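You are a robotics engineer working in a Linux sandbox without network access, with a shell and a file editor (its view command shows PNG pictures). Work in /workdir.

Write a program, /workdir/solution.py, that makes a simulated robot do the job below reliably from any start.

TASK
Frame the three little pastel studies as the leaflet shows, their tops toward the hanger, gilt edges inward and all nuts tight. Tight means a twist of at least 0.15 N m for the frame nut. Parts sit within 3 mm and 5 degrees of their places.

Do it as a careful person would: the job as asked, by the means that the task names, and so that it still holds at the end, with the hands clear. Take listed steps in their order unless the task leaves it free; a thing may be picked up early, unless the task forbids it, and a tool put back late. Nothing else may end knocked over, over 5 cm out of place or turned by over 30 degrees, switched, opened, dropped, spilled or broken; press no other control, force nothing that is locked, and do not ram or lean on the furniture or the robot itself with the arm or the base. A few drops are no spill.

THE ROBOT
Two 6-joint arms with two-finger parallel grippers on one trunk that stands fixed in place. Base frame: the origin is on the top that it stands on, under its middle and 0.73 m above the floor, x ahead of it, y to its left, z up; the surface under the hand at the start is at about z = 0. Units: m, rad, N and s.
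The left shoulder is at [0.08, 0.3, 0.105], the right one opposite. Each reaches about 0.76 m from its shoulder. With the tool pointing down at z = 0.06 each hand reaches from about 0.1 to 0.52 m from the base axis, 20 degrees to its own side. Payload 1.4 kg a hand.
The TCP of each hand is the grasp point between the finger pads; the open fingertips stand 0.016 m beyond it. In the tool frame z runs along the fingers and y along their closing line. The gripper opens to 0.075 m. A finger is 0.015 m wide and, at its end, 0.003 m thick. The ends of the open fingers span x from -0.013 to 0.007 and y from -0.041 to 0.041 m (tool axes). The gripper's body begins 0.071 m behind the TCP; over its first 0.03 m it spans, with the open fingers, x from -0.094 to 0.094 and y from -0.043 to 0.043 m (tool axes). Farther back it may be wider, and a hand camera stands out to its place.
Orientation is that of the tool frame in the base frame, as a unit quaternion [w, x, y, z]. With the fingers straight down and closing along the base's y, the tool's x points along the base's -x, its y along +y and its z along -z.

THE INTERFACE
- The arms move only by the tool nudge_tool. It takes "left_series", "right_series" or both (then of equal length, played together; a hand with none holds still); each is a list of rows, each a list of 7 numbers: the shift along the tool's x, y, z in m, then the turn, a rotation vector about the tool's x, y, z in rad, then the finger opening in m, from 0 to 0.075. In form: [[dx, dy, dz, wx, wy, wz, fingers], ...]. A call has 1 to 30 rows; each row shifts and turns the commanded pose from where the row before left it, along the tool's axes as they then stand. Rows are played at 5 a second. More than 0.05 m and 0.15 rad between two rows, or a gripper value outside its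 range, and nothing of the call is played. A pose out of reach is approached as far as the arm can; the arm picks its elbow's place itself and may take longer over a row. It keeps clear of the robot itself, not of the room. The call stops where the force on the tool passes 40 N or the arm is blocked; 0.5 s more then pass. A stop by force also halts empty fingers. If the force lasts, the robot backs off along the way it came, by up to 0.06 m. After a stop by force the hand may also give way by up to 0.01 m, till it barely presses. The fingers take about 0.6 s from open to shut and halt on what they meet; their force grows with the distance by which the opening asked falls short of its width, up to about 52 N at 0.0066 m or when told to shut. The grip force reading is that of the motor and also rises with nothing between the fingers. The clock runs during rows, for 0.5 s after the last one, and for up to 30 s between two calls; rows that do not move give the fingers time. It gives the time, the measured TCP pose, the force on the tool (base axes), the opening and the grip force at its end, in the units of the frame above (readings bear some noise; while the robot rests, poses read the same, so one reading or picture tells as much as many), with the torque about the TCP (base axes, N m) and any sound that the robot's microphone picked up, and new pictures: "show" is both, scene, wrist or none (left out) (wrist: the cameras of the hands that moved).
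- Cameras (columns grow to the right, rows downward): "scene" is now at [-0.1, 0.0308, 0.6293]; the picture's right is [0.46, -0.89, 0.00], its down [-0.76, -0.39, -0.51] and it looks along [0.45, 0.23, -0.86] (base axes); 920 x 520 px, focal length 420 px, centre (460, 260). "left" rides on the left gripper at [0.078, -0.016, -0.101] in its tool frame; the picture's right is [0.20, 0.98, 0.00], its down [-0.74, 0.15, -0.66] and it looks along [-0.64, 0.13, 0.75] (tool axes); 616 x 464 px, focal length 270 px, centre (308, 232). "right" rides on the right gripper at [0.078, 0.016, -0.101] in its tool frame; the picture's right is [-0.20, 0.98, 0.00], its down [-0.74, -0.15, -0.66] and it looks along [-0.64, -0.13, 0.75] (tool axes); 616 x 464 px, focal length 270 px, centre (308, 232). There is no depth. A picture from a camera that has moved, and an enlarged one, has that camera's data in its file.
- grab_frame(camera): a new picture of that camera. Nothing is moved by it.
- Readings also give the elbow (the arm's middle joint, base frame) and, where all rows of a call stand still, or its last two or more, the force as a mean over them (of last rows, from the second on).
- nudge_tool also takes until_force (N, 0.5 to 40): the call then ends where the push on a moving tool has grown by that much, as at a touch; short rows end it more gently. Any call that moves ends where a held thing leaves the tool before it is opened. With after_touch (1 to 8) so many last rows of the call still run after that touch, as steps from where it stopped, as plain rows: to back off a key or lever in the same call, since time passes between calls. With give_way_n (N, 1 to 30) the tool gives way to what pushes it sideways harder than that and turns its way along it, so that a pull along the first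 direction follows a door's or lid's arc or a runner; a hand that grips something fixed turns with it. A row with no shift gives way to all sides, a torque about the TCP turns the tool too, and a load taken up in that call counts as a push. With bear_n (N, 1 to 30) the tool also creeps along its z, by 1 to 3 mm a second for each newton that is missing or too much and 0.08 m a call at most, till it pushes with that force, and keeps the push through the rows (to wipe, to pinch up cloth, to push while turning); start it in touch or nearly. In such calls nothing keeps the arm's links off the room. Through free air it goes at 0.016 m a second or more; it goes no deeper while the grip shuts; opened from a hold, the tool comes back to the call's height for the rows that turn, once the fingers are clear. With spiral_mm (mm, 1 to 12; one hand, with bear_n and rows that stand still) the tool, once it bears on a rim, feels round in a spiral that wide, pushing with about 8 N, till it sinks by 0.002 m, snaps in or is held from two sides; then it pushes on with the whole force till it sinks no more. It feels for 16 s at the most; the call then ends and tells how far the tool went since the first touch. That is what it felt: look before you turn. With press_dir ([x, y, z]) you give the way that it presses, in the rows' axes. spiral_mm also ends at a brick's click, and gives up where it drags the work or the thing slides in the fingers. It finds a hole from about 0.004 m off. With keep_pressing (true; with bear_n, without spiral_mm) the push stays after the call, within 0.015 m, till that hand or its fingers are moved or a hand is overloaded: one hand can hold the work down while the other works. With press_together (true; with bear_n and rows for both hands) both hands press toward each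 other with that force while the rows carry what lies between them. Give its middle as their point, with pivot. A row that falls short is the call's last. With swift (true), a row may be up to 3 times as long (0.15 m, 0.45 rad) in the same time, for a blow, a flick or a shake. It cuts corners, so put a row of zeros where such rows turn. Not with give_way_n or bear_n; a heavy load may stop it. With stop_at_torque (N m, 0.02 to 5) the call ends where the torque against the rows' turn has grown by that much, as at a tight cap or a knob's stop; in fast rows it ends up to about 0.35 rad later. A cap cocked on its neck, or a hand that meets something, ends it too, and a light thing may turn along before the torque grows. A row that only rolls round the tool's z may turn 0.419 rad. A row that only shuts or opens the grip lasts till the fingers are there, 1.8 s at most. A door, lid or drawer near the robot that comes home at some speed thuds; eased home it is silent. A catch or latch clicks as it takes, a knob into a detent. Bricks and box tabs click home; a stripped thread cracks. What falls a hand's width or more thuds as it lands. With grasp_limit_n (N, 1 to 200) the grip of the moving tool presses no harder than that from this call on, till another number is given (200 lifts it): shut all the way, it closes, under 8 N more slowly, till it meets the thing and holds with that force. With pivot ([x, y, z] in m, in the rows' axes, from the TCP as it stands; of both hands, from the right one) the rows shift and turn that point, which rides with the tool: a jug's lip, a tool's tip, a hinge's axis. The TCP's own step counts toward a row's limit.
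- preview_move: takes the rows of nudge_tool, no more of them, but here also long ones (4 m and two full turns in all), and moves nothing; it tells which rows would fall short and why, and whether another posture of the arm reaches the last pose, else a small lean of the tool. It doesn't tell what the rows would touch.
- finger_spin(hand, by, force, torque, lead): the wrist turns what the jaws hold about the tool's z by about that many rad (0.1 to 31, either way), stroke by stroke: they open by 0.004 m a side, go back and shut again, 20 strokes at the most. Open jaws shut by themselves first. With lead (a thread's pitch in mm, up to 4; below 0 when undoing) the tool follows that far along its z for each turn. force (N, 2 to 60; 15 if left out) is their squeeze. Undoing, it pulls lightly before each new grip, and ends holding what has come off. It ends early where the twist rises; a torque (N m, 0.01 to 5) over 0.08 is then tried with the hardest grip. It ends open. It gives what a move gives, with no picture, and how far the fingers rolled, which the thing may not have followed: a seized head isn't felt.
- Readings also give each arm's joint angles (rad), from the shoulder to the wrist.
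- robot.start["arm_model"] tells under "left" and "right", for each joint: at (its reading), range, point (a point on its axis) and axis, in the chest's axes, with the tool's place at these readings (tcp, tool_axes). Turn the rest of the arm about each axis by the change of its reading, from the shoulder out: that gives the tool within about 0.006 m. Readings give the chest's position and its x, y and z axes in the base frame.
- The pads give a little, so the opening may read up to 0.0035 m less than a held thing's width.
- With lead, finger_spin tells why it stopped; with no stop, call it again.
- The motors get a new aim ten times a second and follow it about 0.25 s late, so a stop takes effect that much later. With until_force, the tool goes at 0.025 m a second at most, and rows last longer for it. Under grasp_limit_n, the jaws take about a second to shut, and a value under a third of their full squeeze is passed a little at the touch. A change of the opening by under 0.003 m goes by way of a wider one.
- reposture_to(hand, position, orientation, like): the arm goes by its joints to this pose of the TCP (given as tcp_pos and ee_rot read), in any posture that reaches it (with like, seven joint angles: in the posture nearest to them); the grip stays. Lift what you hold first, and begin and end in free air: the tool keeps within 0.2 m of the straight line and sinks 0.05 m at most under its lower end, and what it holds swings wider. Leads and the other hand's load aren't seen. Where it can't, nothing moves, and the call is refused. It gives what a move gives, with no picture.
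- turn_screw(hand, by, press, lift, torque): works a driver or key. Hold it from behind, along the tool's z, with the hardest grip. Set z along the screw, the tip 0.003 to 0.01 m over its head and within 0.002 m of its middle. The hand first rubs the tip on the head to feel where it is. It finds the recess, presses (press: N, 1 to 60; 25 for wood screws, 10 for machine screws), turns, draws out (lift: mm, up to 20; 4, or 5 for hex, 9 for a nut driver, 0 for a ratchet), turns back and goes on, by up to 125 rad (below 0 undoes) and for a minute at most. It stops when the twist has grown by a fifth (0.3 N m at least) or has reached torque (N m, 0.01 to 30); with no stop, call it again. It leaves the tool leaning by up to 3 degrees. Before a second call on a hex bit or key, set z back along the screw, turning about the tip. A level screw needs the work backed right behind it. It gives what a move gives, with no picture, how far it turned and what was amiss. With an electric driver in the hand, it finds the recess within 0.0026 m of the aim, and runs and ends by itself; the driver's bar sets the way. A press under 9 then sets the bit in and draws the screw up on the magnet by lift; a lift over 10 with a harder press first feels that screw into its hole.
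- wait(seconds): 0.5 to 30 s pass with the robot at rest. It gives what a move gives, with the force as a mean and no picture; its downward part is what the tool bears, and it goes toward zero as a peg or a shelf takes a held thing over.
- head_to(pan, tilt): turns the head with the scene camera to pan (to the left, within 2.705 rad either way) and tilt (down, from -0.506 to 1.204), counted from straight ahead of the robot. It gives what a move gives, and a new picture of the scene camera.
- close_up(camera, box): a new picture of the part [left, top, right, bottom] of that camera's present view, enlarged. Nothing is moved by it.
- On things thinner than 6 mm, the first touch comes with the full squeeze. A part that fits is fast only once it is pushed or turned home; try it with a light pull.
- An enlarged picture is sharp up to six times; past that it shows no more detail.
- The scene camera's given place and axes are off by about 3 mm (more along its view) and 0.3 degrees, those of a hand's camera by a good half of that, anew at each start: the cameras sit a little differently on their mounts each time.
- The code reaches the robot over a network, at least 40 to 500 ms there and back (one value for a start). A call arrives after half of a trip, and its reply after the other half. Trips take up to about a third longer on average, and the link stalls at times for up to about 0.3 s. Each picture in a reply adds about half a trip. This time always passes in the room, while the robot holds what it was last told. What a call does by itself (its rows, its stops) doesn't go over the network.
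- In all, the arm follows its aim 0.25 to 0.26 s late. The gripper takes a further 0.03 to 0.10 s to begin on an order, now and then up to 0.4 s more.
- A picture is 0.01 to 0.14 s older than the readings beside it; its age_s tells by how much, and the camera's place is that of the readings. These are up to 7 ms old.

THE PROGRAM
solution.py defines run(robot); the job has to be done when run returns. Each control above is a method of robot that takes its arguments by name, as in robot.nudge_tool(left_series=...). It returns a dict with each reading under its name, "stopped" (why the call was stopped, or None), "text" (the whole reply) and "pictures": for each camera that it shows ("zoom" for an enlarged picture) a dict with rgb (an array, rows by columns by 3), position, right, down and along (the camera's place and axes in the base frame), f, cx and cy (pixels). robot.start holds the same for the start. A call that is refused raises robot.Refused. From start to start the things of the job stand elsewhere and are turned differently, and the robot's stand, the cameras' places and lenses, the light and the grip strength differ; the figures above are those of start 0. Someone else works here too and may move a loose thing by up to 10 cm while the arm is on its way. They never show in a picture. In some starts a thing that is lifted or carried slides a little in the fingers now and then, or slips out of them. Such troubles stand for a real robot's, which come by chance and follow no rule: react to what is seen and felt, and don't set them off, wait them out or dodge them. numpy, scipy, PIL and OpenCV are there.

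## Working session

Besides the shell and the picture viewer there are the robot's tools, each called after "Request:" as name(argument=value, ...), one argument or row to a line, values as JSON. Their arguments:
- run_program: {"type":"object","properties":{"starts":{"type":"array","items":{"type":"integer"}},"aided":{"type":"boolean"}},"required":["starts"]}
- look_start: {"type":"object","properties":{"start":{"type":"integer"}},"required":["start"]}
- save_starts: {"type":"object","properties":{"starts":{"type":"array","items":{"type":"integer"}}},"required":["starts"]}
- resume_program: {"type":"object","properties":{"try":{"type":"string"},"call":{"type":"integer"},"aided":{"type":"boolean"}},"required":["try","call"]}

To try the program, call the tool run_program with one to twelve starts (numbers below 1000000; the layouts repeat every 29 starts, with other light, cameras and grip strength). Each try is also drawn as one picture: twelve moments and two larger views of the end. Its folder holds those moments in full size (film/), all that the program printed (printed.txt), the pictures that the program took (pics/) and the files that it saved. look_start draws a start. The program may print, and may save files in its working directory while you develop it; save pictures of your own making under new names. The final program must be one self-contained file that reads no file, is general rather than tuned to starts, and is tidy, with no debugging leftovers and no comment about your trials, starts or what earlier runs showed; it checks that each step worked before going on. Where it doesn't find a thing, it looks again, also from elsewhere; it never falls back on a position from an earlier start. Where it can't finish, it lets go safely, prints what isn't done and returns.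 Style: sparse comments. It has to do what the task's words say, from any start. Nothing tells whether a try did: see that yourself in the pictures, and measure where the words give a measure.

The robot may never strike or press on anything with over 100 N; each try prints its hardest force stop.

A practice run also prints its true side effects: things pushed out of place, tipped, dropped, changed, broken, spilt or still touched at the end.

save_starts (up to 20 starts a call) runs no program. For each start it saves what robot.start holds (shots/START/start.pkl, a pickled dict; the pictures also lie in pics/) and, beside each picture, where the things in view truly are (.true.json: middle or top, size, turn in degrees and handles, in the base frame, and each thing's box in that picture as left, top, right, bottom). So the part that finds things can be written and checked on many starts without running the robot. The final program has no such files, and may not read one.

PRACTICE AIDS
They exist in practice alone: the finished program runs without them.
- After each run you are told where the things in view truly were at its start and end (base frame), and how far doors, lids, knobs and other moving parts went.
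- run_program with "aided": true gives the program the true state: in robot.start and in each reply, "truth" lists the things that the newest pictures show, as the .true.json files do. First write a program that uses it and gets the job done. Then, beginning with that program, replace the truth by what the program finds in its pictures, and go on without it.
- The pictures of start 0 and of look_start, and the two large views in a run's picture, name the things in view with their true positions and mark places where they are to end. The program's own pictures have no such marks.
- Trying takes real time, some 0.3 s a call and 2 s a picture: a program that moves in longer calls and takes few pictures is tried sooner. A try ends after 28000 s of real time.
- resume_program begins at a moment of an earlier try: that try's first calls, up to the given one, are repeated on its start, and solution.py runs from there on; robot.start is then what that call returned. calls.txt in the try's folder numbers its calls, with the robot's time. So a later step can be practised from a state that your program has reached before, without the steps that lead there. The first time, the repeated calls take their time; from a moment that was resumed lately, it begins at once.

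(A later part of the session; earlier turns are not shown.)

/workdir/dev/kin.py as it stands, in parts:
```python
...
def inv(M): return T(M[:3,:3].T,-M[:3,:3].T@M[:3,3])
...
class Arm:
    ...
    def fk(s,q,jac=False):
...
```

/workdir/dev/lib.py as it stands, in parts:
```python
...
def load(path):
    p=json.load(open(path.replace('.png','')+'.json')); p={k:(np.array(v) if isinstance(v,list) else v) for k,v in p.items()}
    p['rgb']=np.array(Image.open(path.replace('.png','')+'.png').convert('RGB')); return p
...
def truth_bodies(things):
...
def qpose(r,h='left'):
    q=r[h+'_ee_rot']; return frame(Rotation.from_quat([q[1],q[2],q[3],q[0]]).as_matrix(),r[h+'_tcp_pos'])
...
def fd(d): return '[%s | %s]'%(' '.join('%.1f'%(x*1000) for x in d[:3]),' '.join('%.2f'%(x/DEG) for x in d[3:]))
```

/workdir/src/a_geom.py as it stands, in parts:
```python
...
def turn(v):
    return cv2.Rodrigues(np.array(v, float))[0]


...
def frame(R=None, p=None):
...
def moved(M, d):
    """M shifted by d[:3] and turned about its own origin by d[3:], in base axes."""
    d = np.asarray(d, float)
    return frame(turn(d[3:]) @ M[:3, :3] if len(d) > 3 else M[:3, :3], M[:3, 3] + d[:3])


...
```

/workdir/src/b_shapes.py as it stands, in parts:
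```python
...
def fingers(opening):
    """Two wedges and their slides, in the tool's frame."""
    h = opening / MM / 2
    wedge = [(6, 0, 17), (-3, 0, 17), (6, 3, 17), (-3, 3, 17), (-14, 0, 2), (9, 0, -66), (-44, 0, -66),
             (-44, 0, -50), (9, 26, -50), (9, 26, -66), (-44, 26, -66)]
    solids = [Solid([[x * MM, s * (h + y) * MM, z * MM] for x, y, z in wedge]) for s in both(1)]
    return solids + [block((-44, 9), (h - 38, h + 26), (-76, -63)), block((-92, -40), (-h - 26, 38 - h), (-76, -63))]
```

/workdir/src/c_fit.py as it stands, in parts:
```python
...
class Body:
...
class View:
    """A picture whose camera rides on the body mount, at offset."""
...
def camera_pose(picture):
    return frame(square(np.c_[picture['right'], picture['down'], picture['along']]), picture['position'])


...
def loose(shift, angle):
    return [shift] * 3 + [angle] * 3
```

```bash
cd /workdir/dev; cat > t_d.py <<'EOF'
from lib import *
import kin
from scipy.optimize import least_squares
D=pickle.load(open('/tmp/rec.pkl','rb'))
for s,(am,ch,rec) in D.items():
    arm=kin.Arm({'arm_model':am,'chest position':ch})
    rec=[r for r in rec if r[3]>0.5]
    def lever(q):
        M,J,P=arm.fk(q,True)
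        pts=[(P[1]+P[2])/2,(P[2]+P[3])/2,P[4],(P[5]+M[:3,3])/2]; ms=[1.2,1.0,0.6,0.8]; first=[1,2,3,5]
        tau=np.zeros(6)
        for p,m,f in zip(pts,ms,first):
            for j in range(f+1): tau[j]+=np.cross(p-P[j],[0,0,-9.8*m])@J[3:,j]
        return tau
    tau=[lever(r[0]) for r in rec]
    def pred(x,i,var):
        q,R0=rec[i][:2]
        dq=x[:6].copy()
        if 'sag' in var: dq+=x[18:24]*tau[i]
        if 'gain' in var: dq+=x[24:30]*(q-arm.at)
        M=arm.fk(q+dq)@inv(arm.fk(q))@R0
        if 'shift' in var: M=moved(M,x[6:9])
        if 'base' in var: M=frame(turn(x[9:12]))@M
        return M@frame(turn(x[15:18]),x[12:15])
    sg=np.r_[[4*DEG]*6,[30*MM]*3,[1*DEG]*3,[1.5*MM]*3,[0.2*DEG]*3,[0.005]*6,[0.02]*6]
    for var in [[],['shift'],['shift','base'],['shift','sag'],['shift','gain'],['shift','sag','gain']]:
        f=lambda x:np.r_[np.concatenate([gap(pred(x,i,var),rec[i][2])/np.r_[[0.5*MM]*3,[0.15*DEG]*3] for i in range(len(rec))]),x/sg]
        x=least_squares(f,np.zeros(30),x_scale=sg,loss='soft_l1').x
        E=np.array([gap(pred(x,i,var),rec[i][2]) for i in range(len(rec))])
        print(s,var,'rms',fd(np.sqrt((E**2).mean(0))),'dq',(x[:6]/DEG).round(1),(x[6:9]/MM).round(1),(x[12:15]/MM).round(1),(x[18:24]/DEG).round(2) if 'sag' in var else '',x[24:].round(3) if 'gain' in var else '')
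    for e in E[::2]: print('   ',fd(e))
EOF
python3 t_d.py
```

```text
6 [] rms [4.3 6.4 10.7 | 0.75 0.68 0.45] dq [-0.6  7.8 -9.3  9.5 -0.8  1.2] [-0.  0. -0.] [-4.2  3.5 -3.9]  
6 ['shift'] rms [1.9 11.0 2.3 | 0.73 0.67 0.45] dq [-0.9  1.  -2.6  9.8 -0.8  1. ] [ 27.4  -3.9 -16.2] [-2.4  1.5 -2.5]  
6 ['shift', 'base'] rms [1.9 10.6 2.4 | 0.63 0.65 0.44] dq [-1.   0.5 -3.1 10.  -1.1  0.9] [ 25.4  -2.8 -17.8] [-2.5  1.7 -2. ]  
6 ['shift', 'sag'] rms [1.9 11.1 2.1 | 0.73 0.66 0.46] dq [-0.9  0.9 -4.4  9.2 -0.8  0.9] [ 28.   -4.2 -13.1] [-2.1  1.4 -1.2] [ 0.   -0.01  0.49  0.02  0.89  0.02] 
6 ['shift', 'gain'] rms [1.8 10.9 2.2 | 0.74 0.64 0.50] dq [-0.9  0.6 -2.1  9.7 -0.9  1.1] [ 29.8  -4.  -15.2] [-2.5  1.8 -0.6]  [ 0.009 -0.002 -0.006 -0.017  0.002 -0.001]
6 ['shift', 'sag', 'gain'] rms [1.8 10.8 2.1 | 0.74 0.64 0.50] dq [-0.9  0.8 -3.9  9.5 -0.9  1.1] [ 29.8  -4.2 -14.6] [-2.4  1.7 -0.7] [ 0.   -0.03  0.39 -0.2   0.58  0.02] [ 0.009  0.    -0.006 -0.015  0.002 -0.001]
    [-1.4 3.9 1.2 | -0.17 0.07 0.06]
    [-1.1 -10.7 0.0 | 0.46 0.14 0.25]
    [6.4 2.0 7.3 | 0.74 -2.43 0.05]
    [0.6 -1.8 1.2 | 0.22 0.03 -0.21]
    [1.3 2.1 -0.6 | -0.25 0.02 0.32]
    [-1.8 5.1 -0.2 | -0.22 -0.10 0.18]
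    [-0.9 -23.1 0.0 | -0.04 0.01 0.09]
    [0.2 -12.5 -1.1 | 0.86 -0.05 -0.95]
7 [] rms [0.9 1.0 0.6 | 0.13 0.22 0.16] dq [ 0.  -0.4  1.5 -1.3  1.1  5.4] [ 0.  0. -0.] [ 0.2 -1.  -0.9]  
7 ['shift'] rms [0.4 0.9 0.4 | 0.11 0.18 0.16] dq [ 0.5 -0.1 -0.2 -0.   1.1  5.8] [-1.   3.4 -4.9] [ 0.2 -0.3 -0.2]  
7 ['shift', 'base'] rms [0.4 0.9 0.3 | 0.11 0.18 0.15] dq [ 0.4  0.4 -0.2 -0.   1.   5.8] [-0.2  3.5 -5.4] [ 0.1 -0.3 -0.3]  
7 ['shift', 'sag'] rms [0.3 0.9 0.4 | 0.13 0.14 0.16] dq [ 0.4 -0.6  0.4  0.   1.1  5.8] [-0.3  3.1 -5. ] [ 0.1 -0.4  0.3] [ 0.    0.03 -0.11  0.21  0.1  -0.02] 
7 ['shift', 'gain'] rms [0.3 0.9 0.4 | 0.12 0.13 0.14] dq [ 0.4 -0.3 -0.1  0.1  1.1  5.8] [-0.6  2.9 -4.7] [-0.1 -0.5  1. ]  [-0.002  0.002 -0.002 -0.009 -0.017  0.001]
7 ['shift', 'sag', 'gain'] rms [0.3 0.9 0.4 | 0.12 0.13 0.14] dq [ 0.4 -0.5  0.4  0.2  1.1  5.8] [-0.5  2.9 -5.1] [-0.1 -0.5  1. ] [ 0.    0.02 -0.12  0.06  0.07 -0.01] [-0.002  0.001 -0.002 -0.01  -0.017  0.001]
    [-0.3 0.7 0.3 | -0.10 0.02 0.17]
    [0.2 -1.0 -0.2 | -0.14 -0.11 -0.08]
    [0.3 0.5 -0.1 | -0.17 0.09 -0.11]
    [-0.2 -1.4 0.5 | 0.13 -0.07 -0.20]
    [0.3 1.9 0.1 | -0.17 0.08 0.06]
    [-0.1 -0.7 0.3 | 0.10 -0.02 -0.17]
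    [0.1 1.2 -1.2 | 0.16 -0.29 0.26]
    [-0.2 -0.3 -0.7 | 0.14 -0.05 -0.05]
    [-0.6 -0.1 -0.2 | -0.05 0.03 -0.04]
9 [] rms [0.6 2.4 1.8 | 0.26 0.20 0.14] dq [-0.7  1.2 -1.4  1.6 -1.4 -2. ] [ 0. -0. -0.] [-0.9  0.9 -0.1]  
9 ['shift'] rms [0.4 0.8 0.5 | 0.21 0.19 0.13] dq [-0.2  0.1 -0.5  2.1 -1.5 -1.6] [ 6.3  2.  -6.7] [-0.9  1.3 -2.9]  
9 ['shift', 'base'] rms [0.4 0.7 0.3 | 0.15 0.15 0.13] dq [-0.3  1.  -0.5  2.1 -1.6 -1.6] [ 7.8  1.9 -7.5] [-0.9  1.2 -2.9]  
9 ['shift', 'sag'] rms [0.4 0.8 0.5 | 0.22 0.15 0.13] dq [-0.2 -0.1 -0.2  2.  -1.5 -1.6] [ 6.5  2.  -5.3] [-0.9  1.2 -1.3] [-0.    0.01 -0.05  0.3   0.   -0.01] 
9 ['shift', 'gain'] rms [0.3 0.7 0.6 | 0.20 0.18 0.12] dq [-0.2 -0.1 -0.8  2.5 -1.5 -1.6] [ 6.6  1.8 -6.5] [-1.   1.2 -0.4]  [-0.001  0.001 -0.002 -0.015 -0.01   0.   ]
9 ['shift', 'sag', 'gain'] rms [0.3 0.7 0.5 | 0.20 0.18 0.13] dq [-0.2  0.5 -0.5  2.5 -1.5 -1.6] [ 6.7  1.8 -6.4] [-1.1  1.2 -0.3] [-0.   -0.07 -0.06  0.07 -0.04 -0.01] [-0.001  0.01  -0.001 -0.014 -0.01   0.   ]
    [-0.0 0.3 0.8 | -0.15 0.05 0.12]
    [1.0 -0.4 0.0 | -0.06 0.03 0.04]
    [0.1 0.4 0.1 | -0.18 0.03 -0.04]
    [-0.3 -0.9 0.1 | -0.01 -0.03 -0.21]
    [0.0 1.6 -0.0 | -0.32 -0.03 0.01]
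    [-0.2 -0.7 0.2 | 0.05 -0.01 -0.11]
    [0.1 1.4 -1.6 | 0.32 -0.58 0.26]
    [-0.1 -0.5 -0.7 | 0.42 -0.14 -0.09]
    [-0.3 0.2 -0.1 | -0.26 0.04 -0.01]
```

```bash
cd /workdir/dev; cat > t_e.py <<'EOF'
from lib import *
E=[]
for s in range(29):
    st=pickle.load(open(f'../shots/{s}/start.pkl','rb'))
    t=json.load(open(f'../shots/{s}/pics/000_scene.true.json'))['things']
    sp=sorted([x['centre'] for x in t if x['name']=='long spacer'],key=lambda c:c[1]); ss=sorted([x['centre'] for x in t if x['name']=='short spacer'])
    v=np.array(sp[0])-np.array(ss[0]); yaw=np.arctan2(v[1],v[0])-np.arctan2(0.271-0.073,0.73-0.155)+0.95*DEG
    for x in t: x['yaw']=round(x['yaw']/90)*90+yaw/DEG
    B=truth_bodies(t)
    off=inv(qpose(st))@camera_pose(st['pictures']['left'])
    p=st['pictures']['left']; R0=qpose(st); tool=Body(None,R0.copy())
    v=View(p,tool,off,[(tool,fingers(0.075)+[PALM],1.5*MM)])
    fit([v],B,B,{tool:(R0,loose(4*MM,4*DEG))},35*MM,6000)
    sup=sum(b.support*b.seen for b in B)/sum(b.seen for b in B)
    d=gap(R0,tool.pose); E.append(d)
    print(s,fd(d),'%.2f'%sup,'readz %.0f'%(R0[2,3]*1000))
print(fd(np.mean(E,0)),fd(np.std(E,0)))
EOF
python3 t_e.py
```

```text
0 [1.2 -0.8 0.8 | 1.64 -0.47 -3.11] 0.94 readz 112
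1 [0.1 1.7 1.3 | 1.00 2.55 -2.74] 0.94 readz 115
2 [1.4 0.2 -0.1 | -0.61 1.69 -2.37] 0.93 readz 112
3 [1.0 -1.9 -0.6 | 0.06 -2.16 2.21] 0.92 readz 123
4 [2.3 -1.0 1.4 | -0.24 3.98 0.83] 0.94 readz 104
5 [-0.0 -2.5 -0.1 | 2.16 -0.43 1.10] 0.93 readz 112
6 [-0.3 0.5 1.7 | -0.62 8.22 1.95] 0.91 readz 103
7 [-0.9 -2.0 -2.6 | 1.16 -0.39 5.33] 0.90 readz 112
8 [-0.7 -0.2 -1.6 | 0.05 -0.77 -0.08] 0.95 readz 112
9 [0.8 0.4 0.3 | -1.78 1.55 -1.35] 0.91 readz 114
10 [1.9 -1.0 -2.3 | 2.34 0.21 -2.45] 0.92 readz 112
11 [0.8 -0.9 1.0 | 1.12 -0.68 -2.63] 0.93 readz 110
12 [1.0 0.2 0.0 | -1.01 3.72 -0.71] 0.94 readz 99
13 [0.4 -0.9 -0.4 | 2.21 0.57 -0.53] 0.92 readz 112
14 [-1.2 -1.1 1.3 | 0.28 3.19 -1.38] 0.95 readz 112
15 [-0.9 -0.6 3.2 | -1.38 1.31 1.08] 0.92 readz 112
16 [0.9 -1.0 1.4 | -0.43 2.58 -0.21] 0.95 readz 112
17 [-0.3 -0.2 -0.5 | -1.19 -3.74 1.35] 0.92 readz 111
18 [-0.4 -1.3 3.2 | 0.71 -1.30 -0.62] 0.94 readz 112
19 [-1.7 0.2 3.5 | 0.93 0.95 -4.68] 0.95 readz 110
20 [1.1 0.2 -1.6 | 3.12 -0.48 -1.33] 0.95 readz 112
21 [-0.4 0.7 2.3 | -4.30 1.02 2.46] 0.94 readz 107
22 [1.5 -1.5 -1.3 | 0.85 3.09 0.89] 0.90 readz 110
23 [0.3 -1.3 2.8 | -1.31 0.59 0.21] 0.94 readz 115
24 [0.5 -0.7 1.6 | -1.28 0.79 -0.74] 0.95 readz 112
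25 [1.0 -1.0 4.4 | 1.66 2.63 4.33] 0.94 readz 112
26 [2.9 -1.3 -3.2 | -0.10 -1.32 1.52] 0.95 readz 112
27 [-1.9 -0.8 3.0 | -1.30 4.12 0.96] 0.90 readz 109
28 [-0.7 -2.2 3.1 | -1.02 -1.21 0.13] 0.93 readz 120
[0.3 -0.7 0.8 | 0.09 1.03 -0.02] [1.1 0.9 2.0 | 1.54 2.34 2.16]
```

```bash
cd /workdir; ls; ls src dev runs; wc -l src/* dev/*.py; cat src/a_geom.py src/b_shapes.py
```

```text
dev
pics
runs
shots
solution.py
src
start0
dev:
__pycache__
kin.py
lib.py
mont.py
mv.py
t_a.py
t_b.py
t_c.py
t_d.py
t_e.py
vis.py

runs:
002_start1
004_start0
005_start0
006_start0
007_start6
007_start7
007_start9

src:
a_geom.py
b_shapes.py
c_fit.py
   84 src/a_geom.py
  183 src/b_shapes.py
  188 src/c_fit.py
   46 dev/kin.py
   32 dev/lib.py
   17 dev/mont.py
   29 dev/mv.py
   25 dev/t_a.py
   16 dev/t_b.py
   32 dev/t_c.py
   31 dev/t_d.py
   17 dev/t_e.py
   26 dev/vis.py
  726 total
"""Frames three pastel studies with the left arm, guided by the scene and hand cameras."""
import cv2
import numpy as np
from scipy.spatial import ConvexHull
from scipy.spatial.transform import Rotation

MM = 0.001
DEG = np.pi / 180
UP = np.array([0.0, 0.0, 1.0])


# ---------------------------------------------------------------- rigid motions

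def turn(v):
    return cv2.Rodrigues(np.array(v, float))[0]


def turn_of(R):
    return Rotation.from_matrix(R).as_rotvec()


def about_z(a):
    return turn([0, 0, a])


def frame(R=None, p=None):
    M = np.eye(4)
    if R is not None:
        M[:3, :3] = R
    if p is not None:
        M[:3, 3] = p
    return M


def inv(M):
    return frame(M[:3, :3].T, -M[:3, :3].T @ M[:3, 3])


def carry(M, X):
    return np.asarray(X, float) @ M[:3, :3].T + M[:3, 3]


def square(R):
    U, _, V = np.linalg.svd(R)
    return U @ V


def flat(x, y, z, yaw=0.0):
    return frame(about_z(yaw), [x, y, z])


def yaw_of(M):
    return np.arctan2(M[1, 0] - M[0, 1], M[0, 0] + M[1, 1])


def lean_of(M):
    return np.arccos(np.clip(M[2, 2], -1, 1))


def wrap(a):
    return (a + np.pi) % (2 * np.pi) - np.pi


def moved(M, d):
    """M shifted by d[:3] and turned about its own origin by d[3:], in base axes."""
    d = np.asarray(d, float)
    return frame(turn(d[3:]) @ M[:3, :3] if len(d) > 3 else M[:3, :3], M[:3, 3] + d[:3])


def gap(A, B):
    """The d for which moved(A, d) is B."""
    return np.r_[B[:3, 3] - A[:3, 3], turn_of(B[:3, :3] @ A[:3, :3].T)]


def raised(M, h):
    return moved(M, UP * h)


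def norm(v):
    return np.linalg.norm(v, axis=-1)


def unit(v):
    return v / np.maximum(norm(v), 1e-12)[..., None]
# ---------------------------------------------------------------- shapes of the parts

BRIGHT = np.array([0.33, 0.34, 0.33])
YELLOW = np.array([0.55, 0.3, -0.85])
ANY = np.zeros(3)


class Solid:
    """A convex lump, for sight lines and clearances."""

    def __init__(self, corners):
        self.corners = np.array(corners, float)
        planes = ConvexHull(self.corners).equations
        self.planes = planes[np.unique(planes.round(5), axis=0, return_index=True)[1]]

    def hides(self, eye, X, slack=-0.3 * MM):
        n, d = self.planes[:, :3], self.planes[:, 3] - slack
        a, b = eye @ n.T + d, X @ n.T + d
        t = a / np.where(np.abs(a - b) < 1e-12, 1e-12, a - b)
        enter = np.where((a > 0) & (b <= 0), t, 0).max(1)
        leave = np.where((a <= 0) & (b > 0), t, 1).min(1)
        return (enter < leave) & ~((a > 0) & (b > 0)).any(1)

    def distance(self, X):
        return (X @ self.planes[:, :3].T + self.planes[:, 3]).max(-1)


def block(x, y, z):
    return Solid([[a * MM, b * MM, c * MM] for a in x for b in y for c in z])


def post(x, y, r, z, sides=8):
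    return Solid([[(x + r * np.cos(a)) * MM, (y + r * np.sin(a)) * MM, c * MM]
                  for a in np.arange(sides) * 2 * np.pi / sides for c in z])


class Shape:
    """Solids and edge samples in mm; the origin is the middle of the underside."""

    def __init__(self, name, length, width, height):
        self.name = name
        self.size = np.array([length, width, height]) * MM
        self.solids, self.rows, self.holes = [], [], np.zeros((0, 3))

    def sample(self, p, along, inward, colour, span, faces=(0, 0, 0, 0, 0, 0), weight=1.0):
        self.rows.append(np.r_[np.array(p) * MM, along, inward, colour, faces, span * MM, weight])

    def line(self, a, b, inward, colour, **more):
        a, b = np.array(a, float), np.array(b, float)
        n = max(2, int(norm(b - a) / (3 if norm(b - a) < 40 else 5)))
        for k in range(n):
            self.sample(a + (b - a) * (k + 1) / (n + 1), unit(b - a), inward, colour, norm(b - a) / n, **more)

    def rectangle(self, x, y, z, colour, **more):
        for k, s in enumerate((1, -1)):
            self.line([x[0], y[k], z], [x[1], y[k], z], [0, s, 0], colour, **more)
            self.line([x[k], y[0], z], [x[k], y[1], z], [s, 0, 0], colour, **more)

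    def circle(self, x, y, z, r, colour, face=0, n=16, **more):
        for a in np.arange(n) * 2 * np.pi / n:
            out = np.array([np.cos(a), np.sin(a), 0])
            faces = np.r_[out, UP * face] if face else np.zeros(6)
            self.sample([x, y, z] + r * out, np.cross(UP, out), -out - UP * face, colour,
                        2 * np.pi * r / n, faces=faces, **more)

    def outline(self, x, y, z, colour, skip=None, **more):
        """The edges of a block, counted only where they bound its silhouette."""
        span, axes = np.array([x, y, z], float), np.eye(3)
        for k in range(3):
            i, j = (k + 1) % 3, (k + 2) % 3
            for u in (0, 1):
                for v in (0, 1):
                    a, b = np.zeros(3), np.zeros(3)
                    a[k], b[k] = span[k]
                    a[i] = b[i] = span[i, u]
                    a[j] = b[j] = span[j, v]
                    if skip is None or not skip(*(a + b) / 2):
                        n1, n2 = axes[i] * (2 * u - 1), axes[j] * (2 * v - 1)
                        self.line(a, b, -n1 - n2, colour, faces=np.r_[n1, n2], **more)

    def bore(self, places, z, r=3.2):
        self.holes = np.array([[x, y, 0] for x, y in places]) * MM
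        for x, y in places:
            self.circle(x, y, z, r, -BRIGHT, weight=2.0)

    def done(self):
        rows = np.array(self.rows)
        self.p, self.along, self.inward, self.colour, self.n1, self.n2 = np.split(rows[:, :18], 6, axis=1)
        self.span, self.weight = rows[:, 18], rows[:, 19]
        self.corners = np.vstack([s.corners for s in self.solids]) if self.solids else self.p
        return self


def both(v):
    return -v, v


MAT = 9 * MM
BOARD, POCKET_DEPTH, STUD_TOP, PIN_TOP = 12, 3, 60, 26
STUDS = [(x, y) for x in both(125) for y in both(68)]
PINS = [(x, y) for x in both(125) for y in both(35)]
POCKETS = {'pear': -74, 'birch': 0, 'hill': 74}


def make_back():
    s = Shape('back', 270, 156, BOARD)
    s.solids = [block(both(135), both(78), (0, BOARD - POCKET_DEPTH))]
    s.solids += [post(x, y, 2.6, (BOARD, STUD_TOP), 6) for x, y in STUDS]
    s.solids += [post(x, y, 2.6, (BOARD, PIN_TOP), 6) for x, y in PINS]
    s.rectangle(both(135), both(78), BOARD, BRIGHT)
    for x in POCKETS.values():
        s.rectangle((x - 26.7, x + 26.7), both(43.2), BOARD, -BRIGHT, weight=0.7)
    return s.done()


def make_study():
    s = Shape('study', 52, 85, 15)
    s.solids = [block(both(26), both(42.5), (0, 15))]
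    s.rectangle(both(26), both(42.5), 15, ANY)
    s.outline(both(26), both(42.5), (0, 15), ANY, skip=lambda x, y, z: z > 14, weight=0.7)
    return s.done()


def make_spacer(name, length, hole):
    s = Shape(name, length, 20, 18)
    s.solids = [block(both(length / 2), both(10), (0, 18))]
    s.rectangle(both(length / 2), both(10), 18, BRIGHT)
    s.bore([(x, 0) for x in both(hole)], 18)
    return s.done()


def make_moulding(name, length, hole, lap):
    """lap is the height range of the halved ends; the gilt strip lies toward +y."""
    s = Shape(name, length, 28, 14)
    mid = length / 2 - 29
    s.solids = [block(both(mid), both(14), (0, 14)), block(both(length / 2), both(14), lap)]
    s.outline(both(mid), both(14), (0, 14), -BRIGHT, skip=lambda x, y, z: abs(x) > 1 or y > 0 and z > 13)
    for ends in ((-length / 2, -mid), (mid, length / 2)):
        s.outline(ends, both(14), lap, -BRIGHT, skip=lambda x, y, z: abs(x) < mid + 1)
    s.rectangle(both(mid), (9, 14), 14, YELLOW, weight=1.5)
    s.bore([(x, 0) for x in both(hole)], lap[1])
    return s.done()


def make_glazing():
    s = Shape('glazing', 270, 156, 3)
    s.solids = [block(both(135), both(78), (0, 3))]
    for x, y in STUDS:
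        s.circle(x, y, 3, 6, BRIGHT, n=24, weight=2.0)
    s.bore(STUDS, 3)
    return s.done()


def make_nut():
    s = Shape('nut', 24, 24, 14)
    s.solids = [post(0, 0, 11.3, (4, 14), 12), post(0, 0, 8, (0, 4))]
    s.circle(0, 0, 13.6, 11.7, YELLOW, face=1, n=32)
    s.circle(0, 0, 4, 11.7, YELLOW, face=-1, n=32)
    s.bore([(0, 0)], 14, 3.4)
    return s.done()


BACK, STUDY, GLAZING, NUT = make_back(), make_study(), make_glazing(), make_nut()
LONG_SPACER = make_spacer('long spacer', 270, 125)
SHORT_SPACER = make_spacer('short spacer', 114, 35)
LONG_MOULDING = make_moulding('long moulding', 278, 125, (0, 7))
SHORT_MOULDING = make_moulding('short moulding', 164, 68, (7, 14))

PALM = block((-84, -4), both(45), (-92, -66))
LENS = Solid([np.array([0.085, -0.0175, -0.109]) + 0.016 * (a * np.array([0.2, 0.98, 0])
              + b * np.array([-0.74, 0.15, -0.66]) + 0.6 * c * np.array([-0.64, 0.13, 0.75]))
              for a in both(1) for b in both(1) for c in both(1)])
STRUT = Solid([[x * MM, (y + dy) * MM, (z + dz) * MM] for x, y, z in ((-20, 0, -135), (82, -17, -120))
               for dy in both(7) for dz in both(7)])


def fingers(opening):
    """Two wedges and their slides, in the tool's frame."""
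    h = opening / MM / 2
    wedge = [(6, 0, 17), (-3, 0, 17), (6, 3, 17), (-3, 3, 17), (-14, 0, 2), (9, 0, -66), (-44, 0, -66),
             (-44, 0, -50), (9, 26, -50), (9, 26, -66), (-44, 26, -66)]
    solids = [Solid([[x * MM, s * (h + y) * MM, z * MM] for x, y, z in wedge]) for s in both(1)]
    return solids + [block((-44, 9), (h - 38, h + 26), (-76, -63)), block((-92, -40), (-h - 26, 38 - h), (-76, -63))]
```

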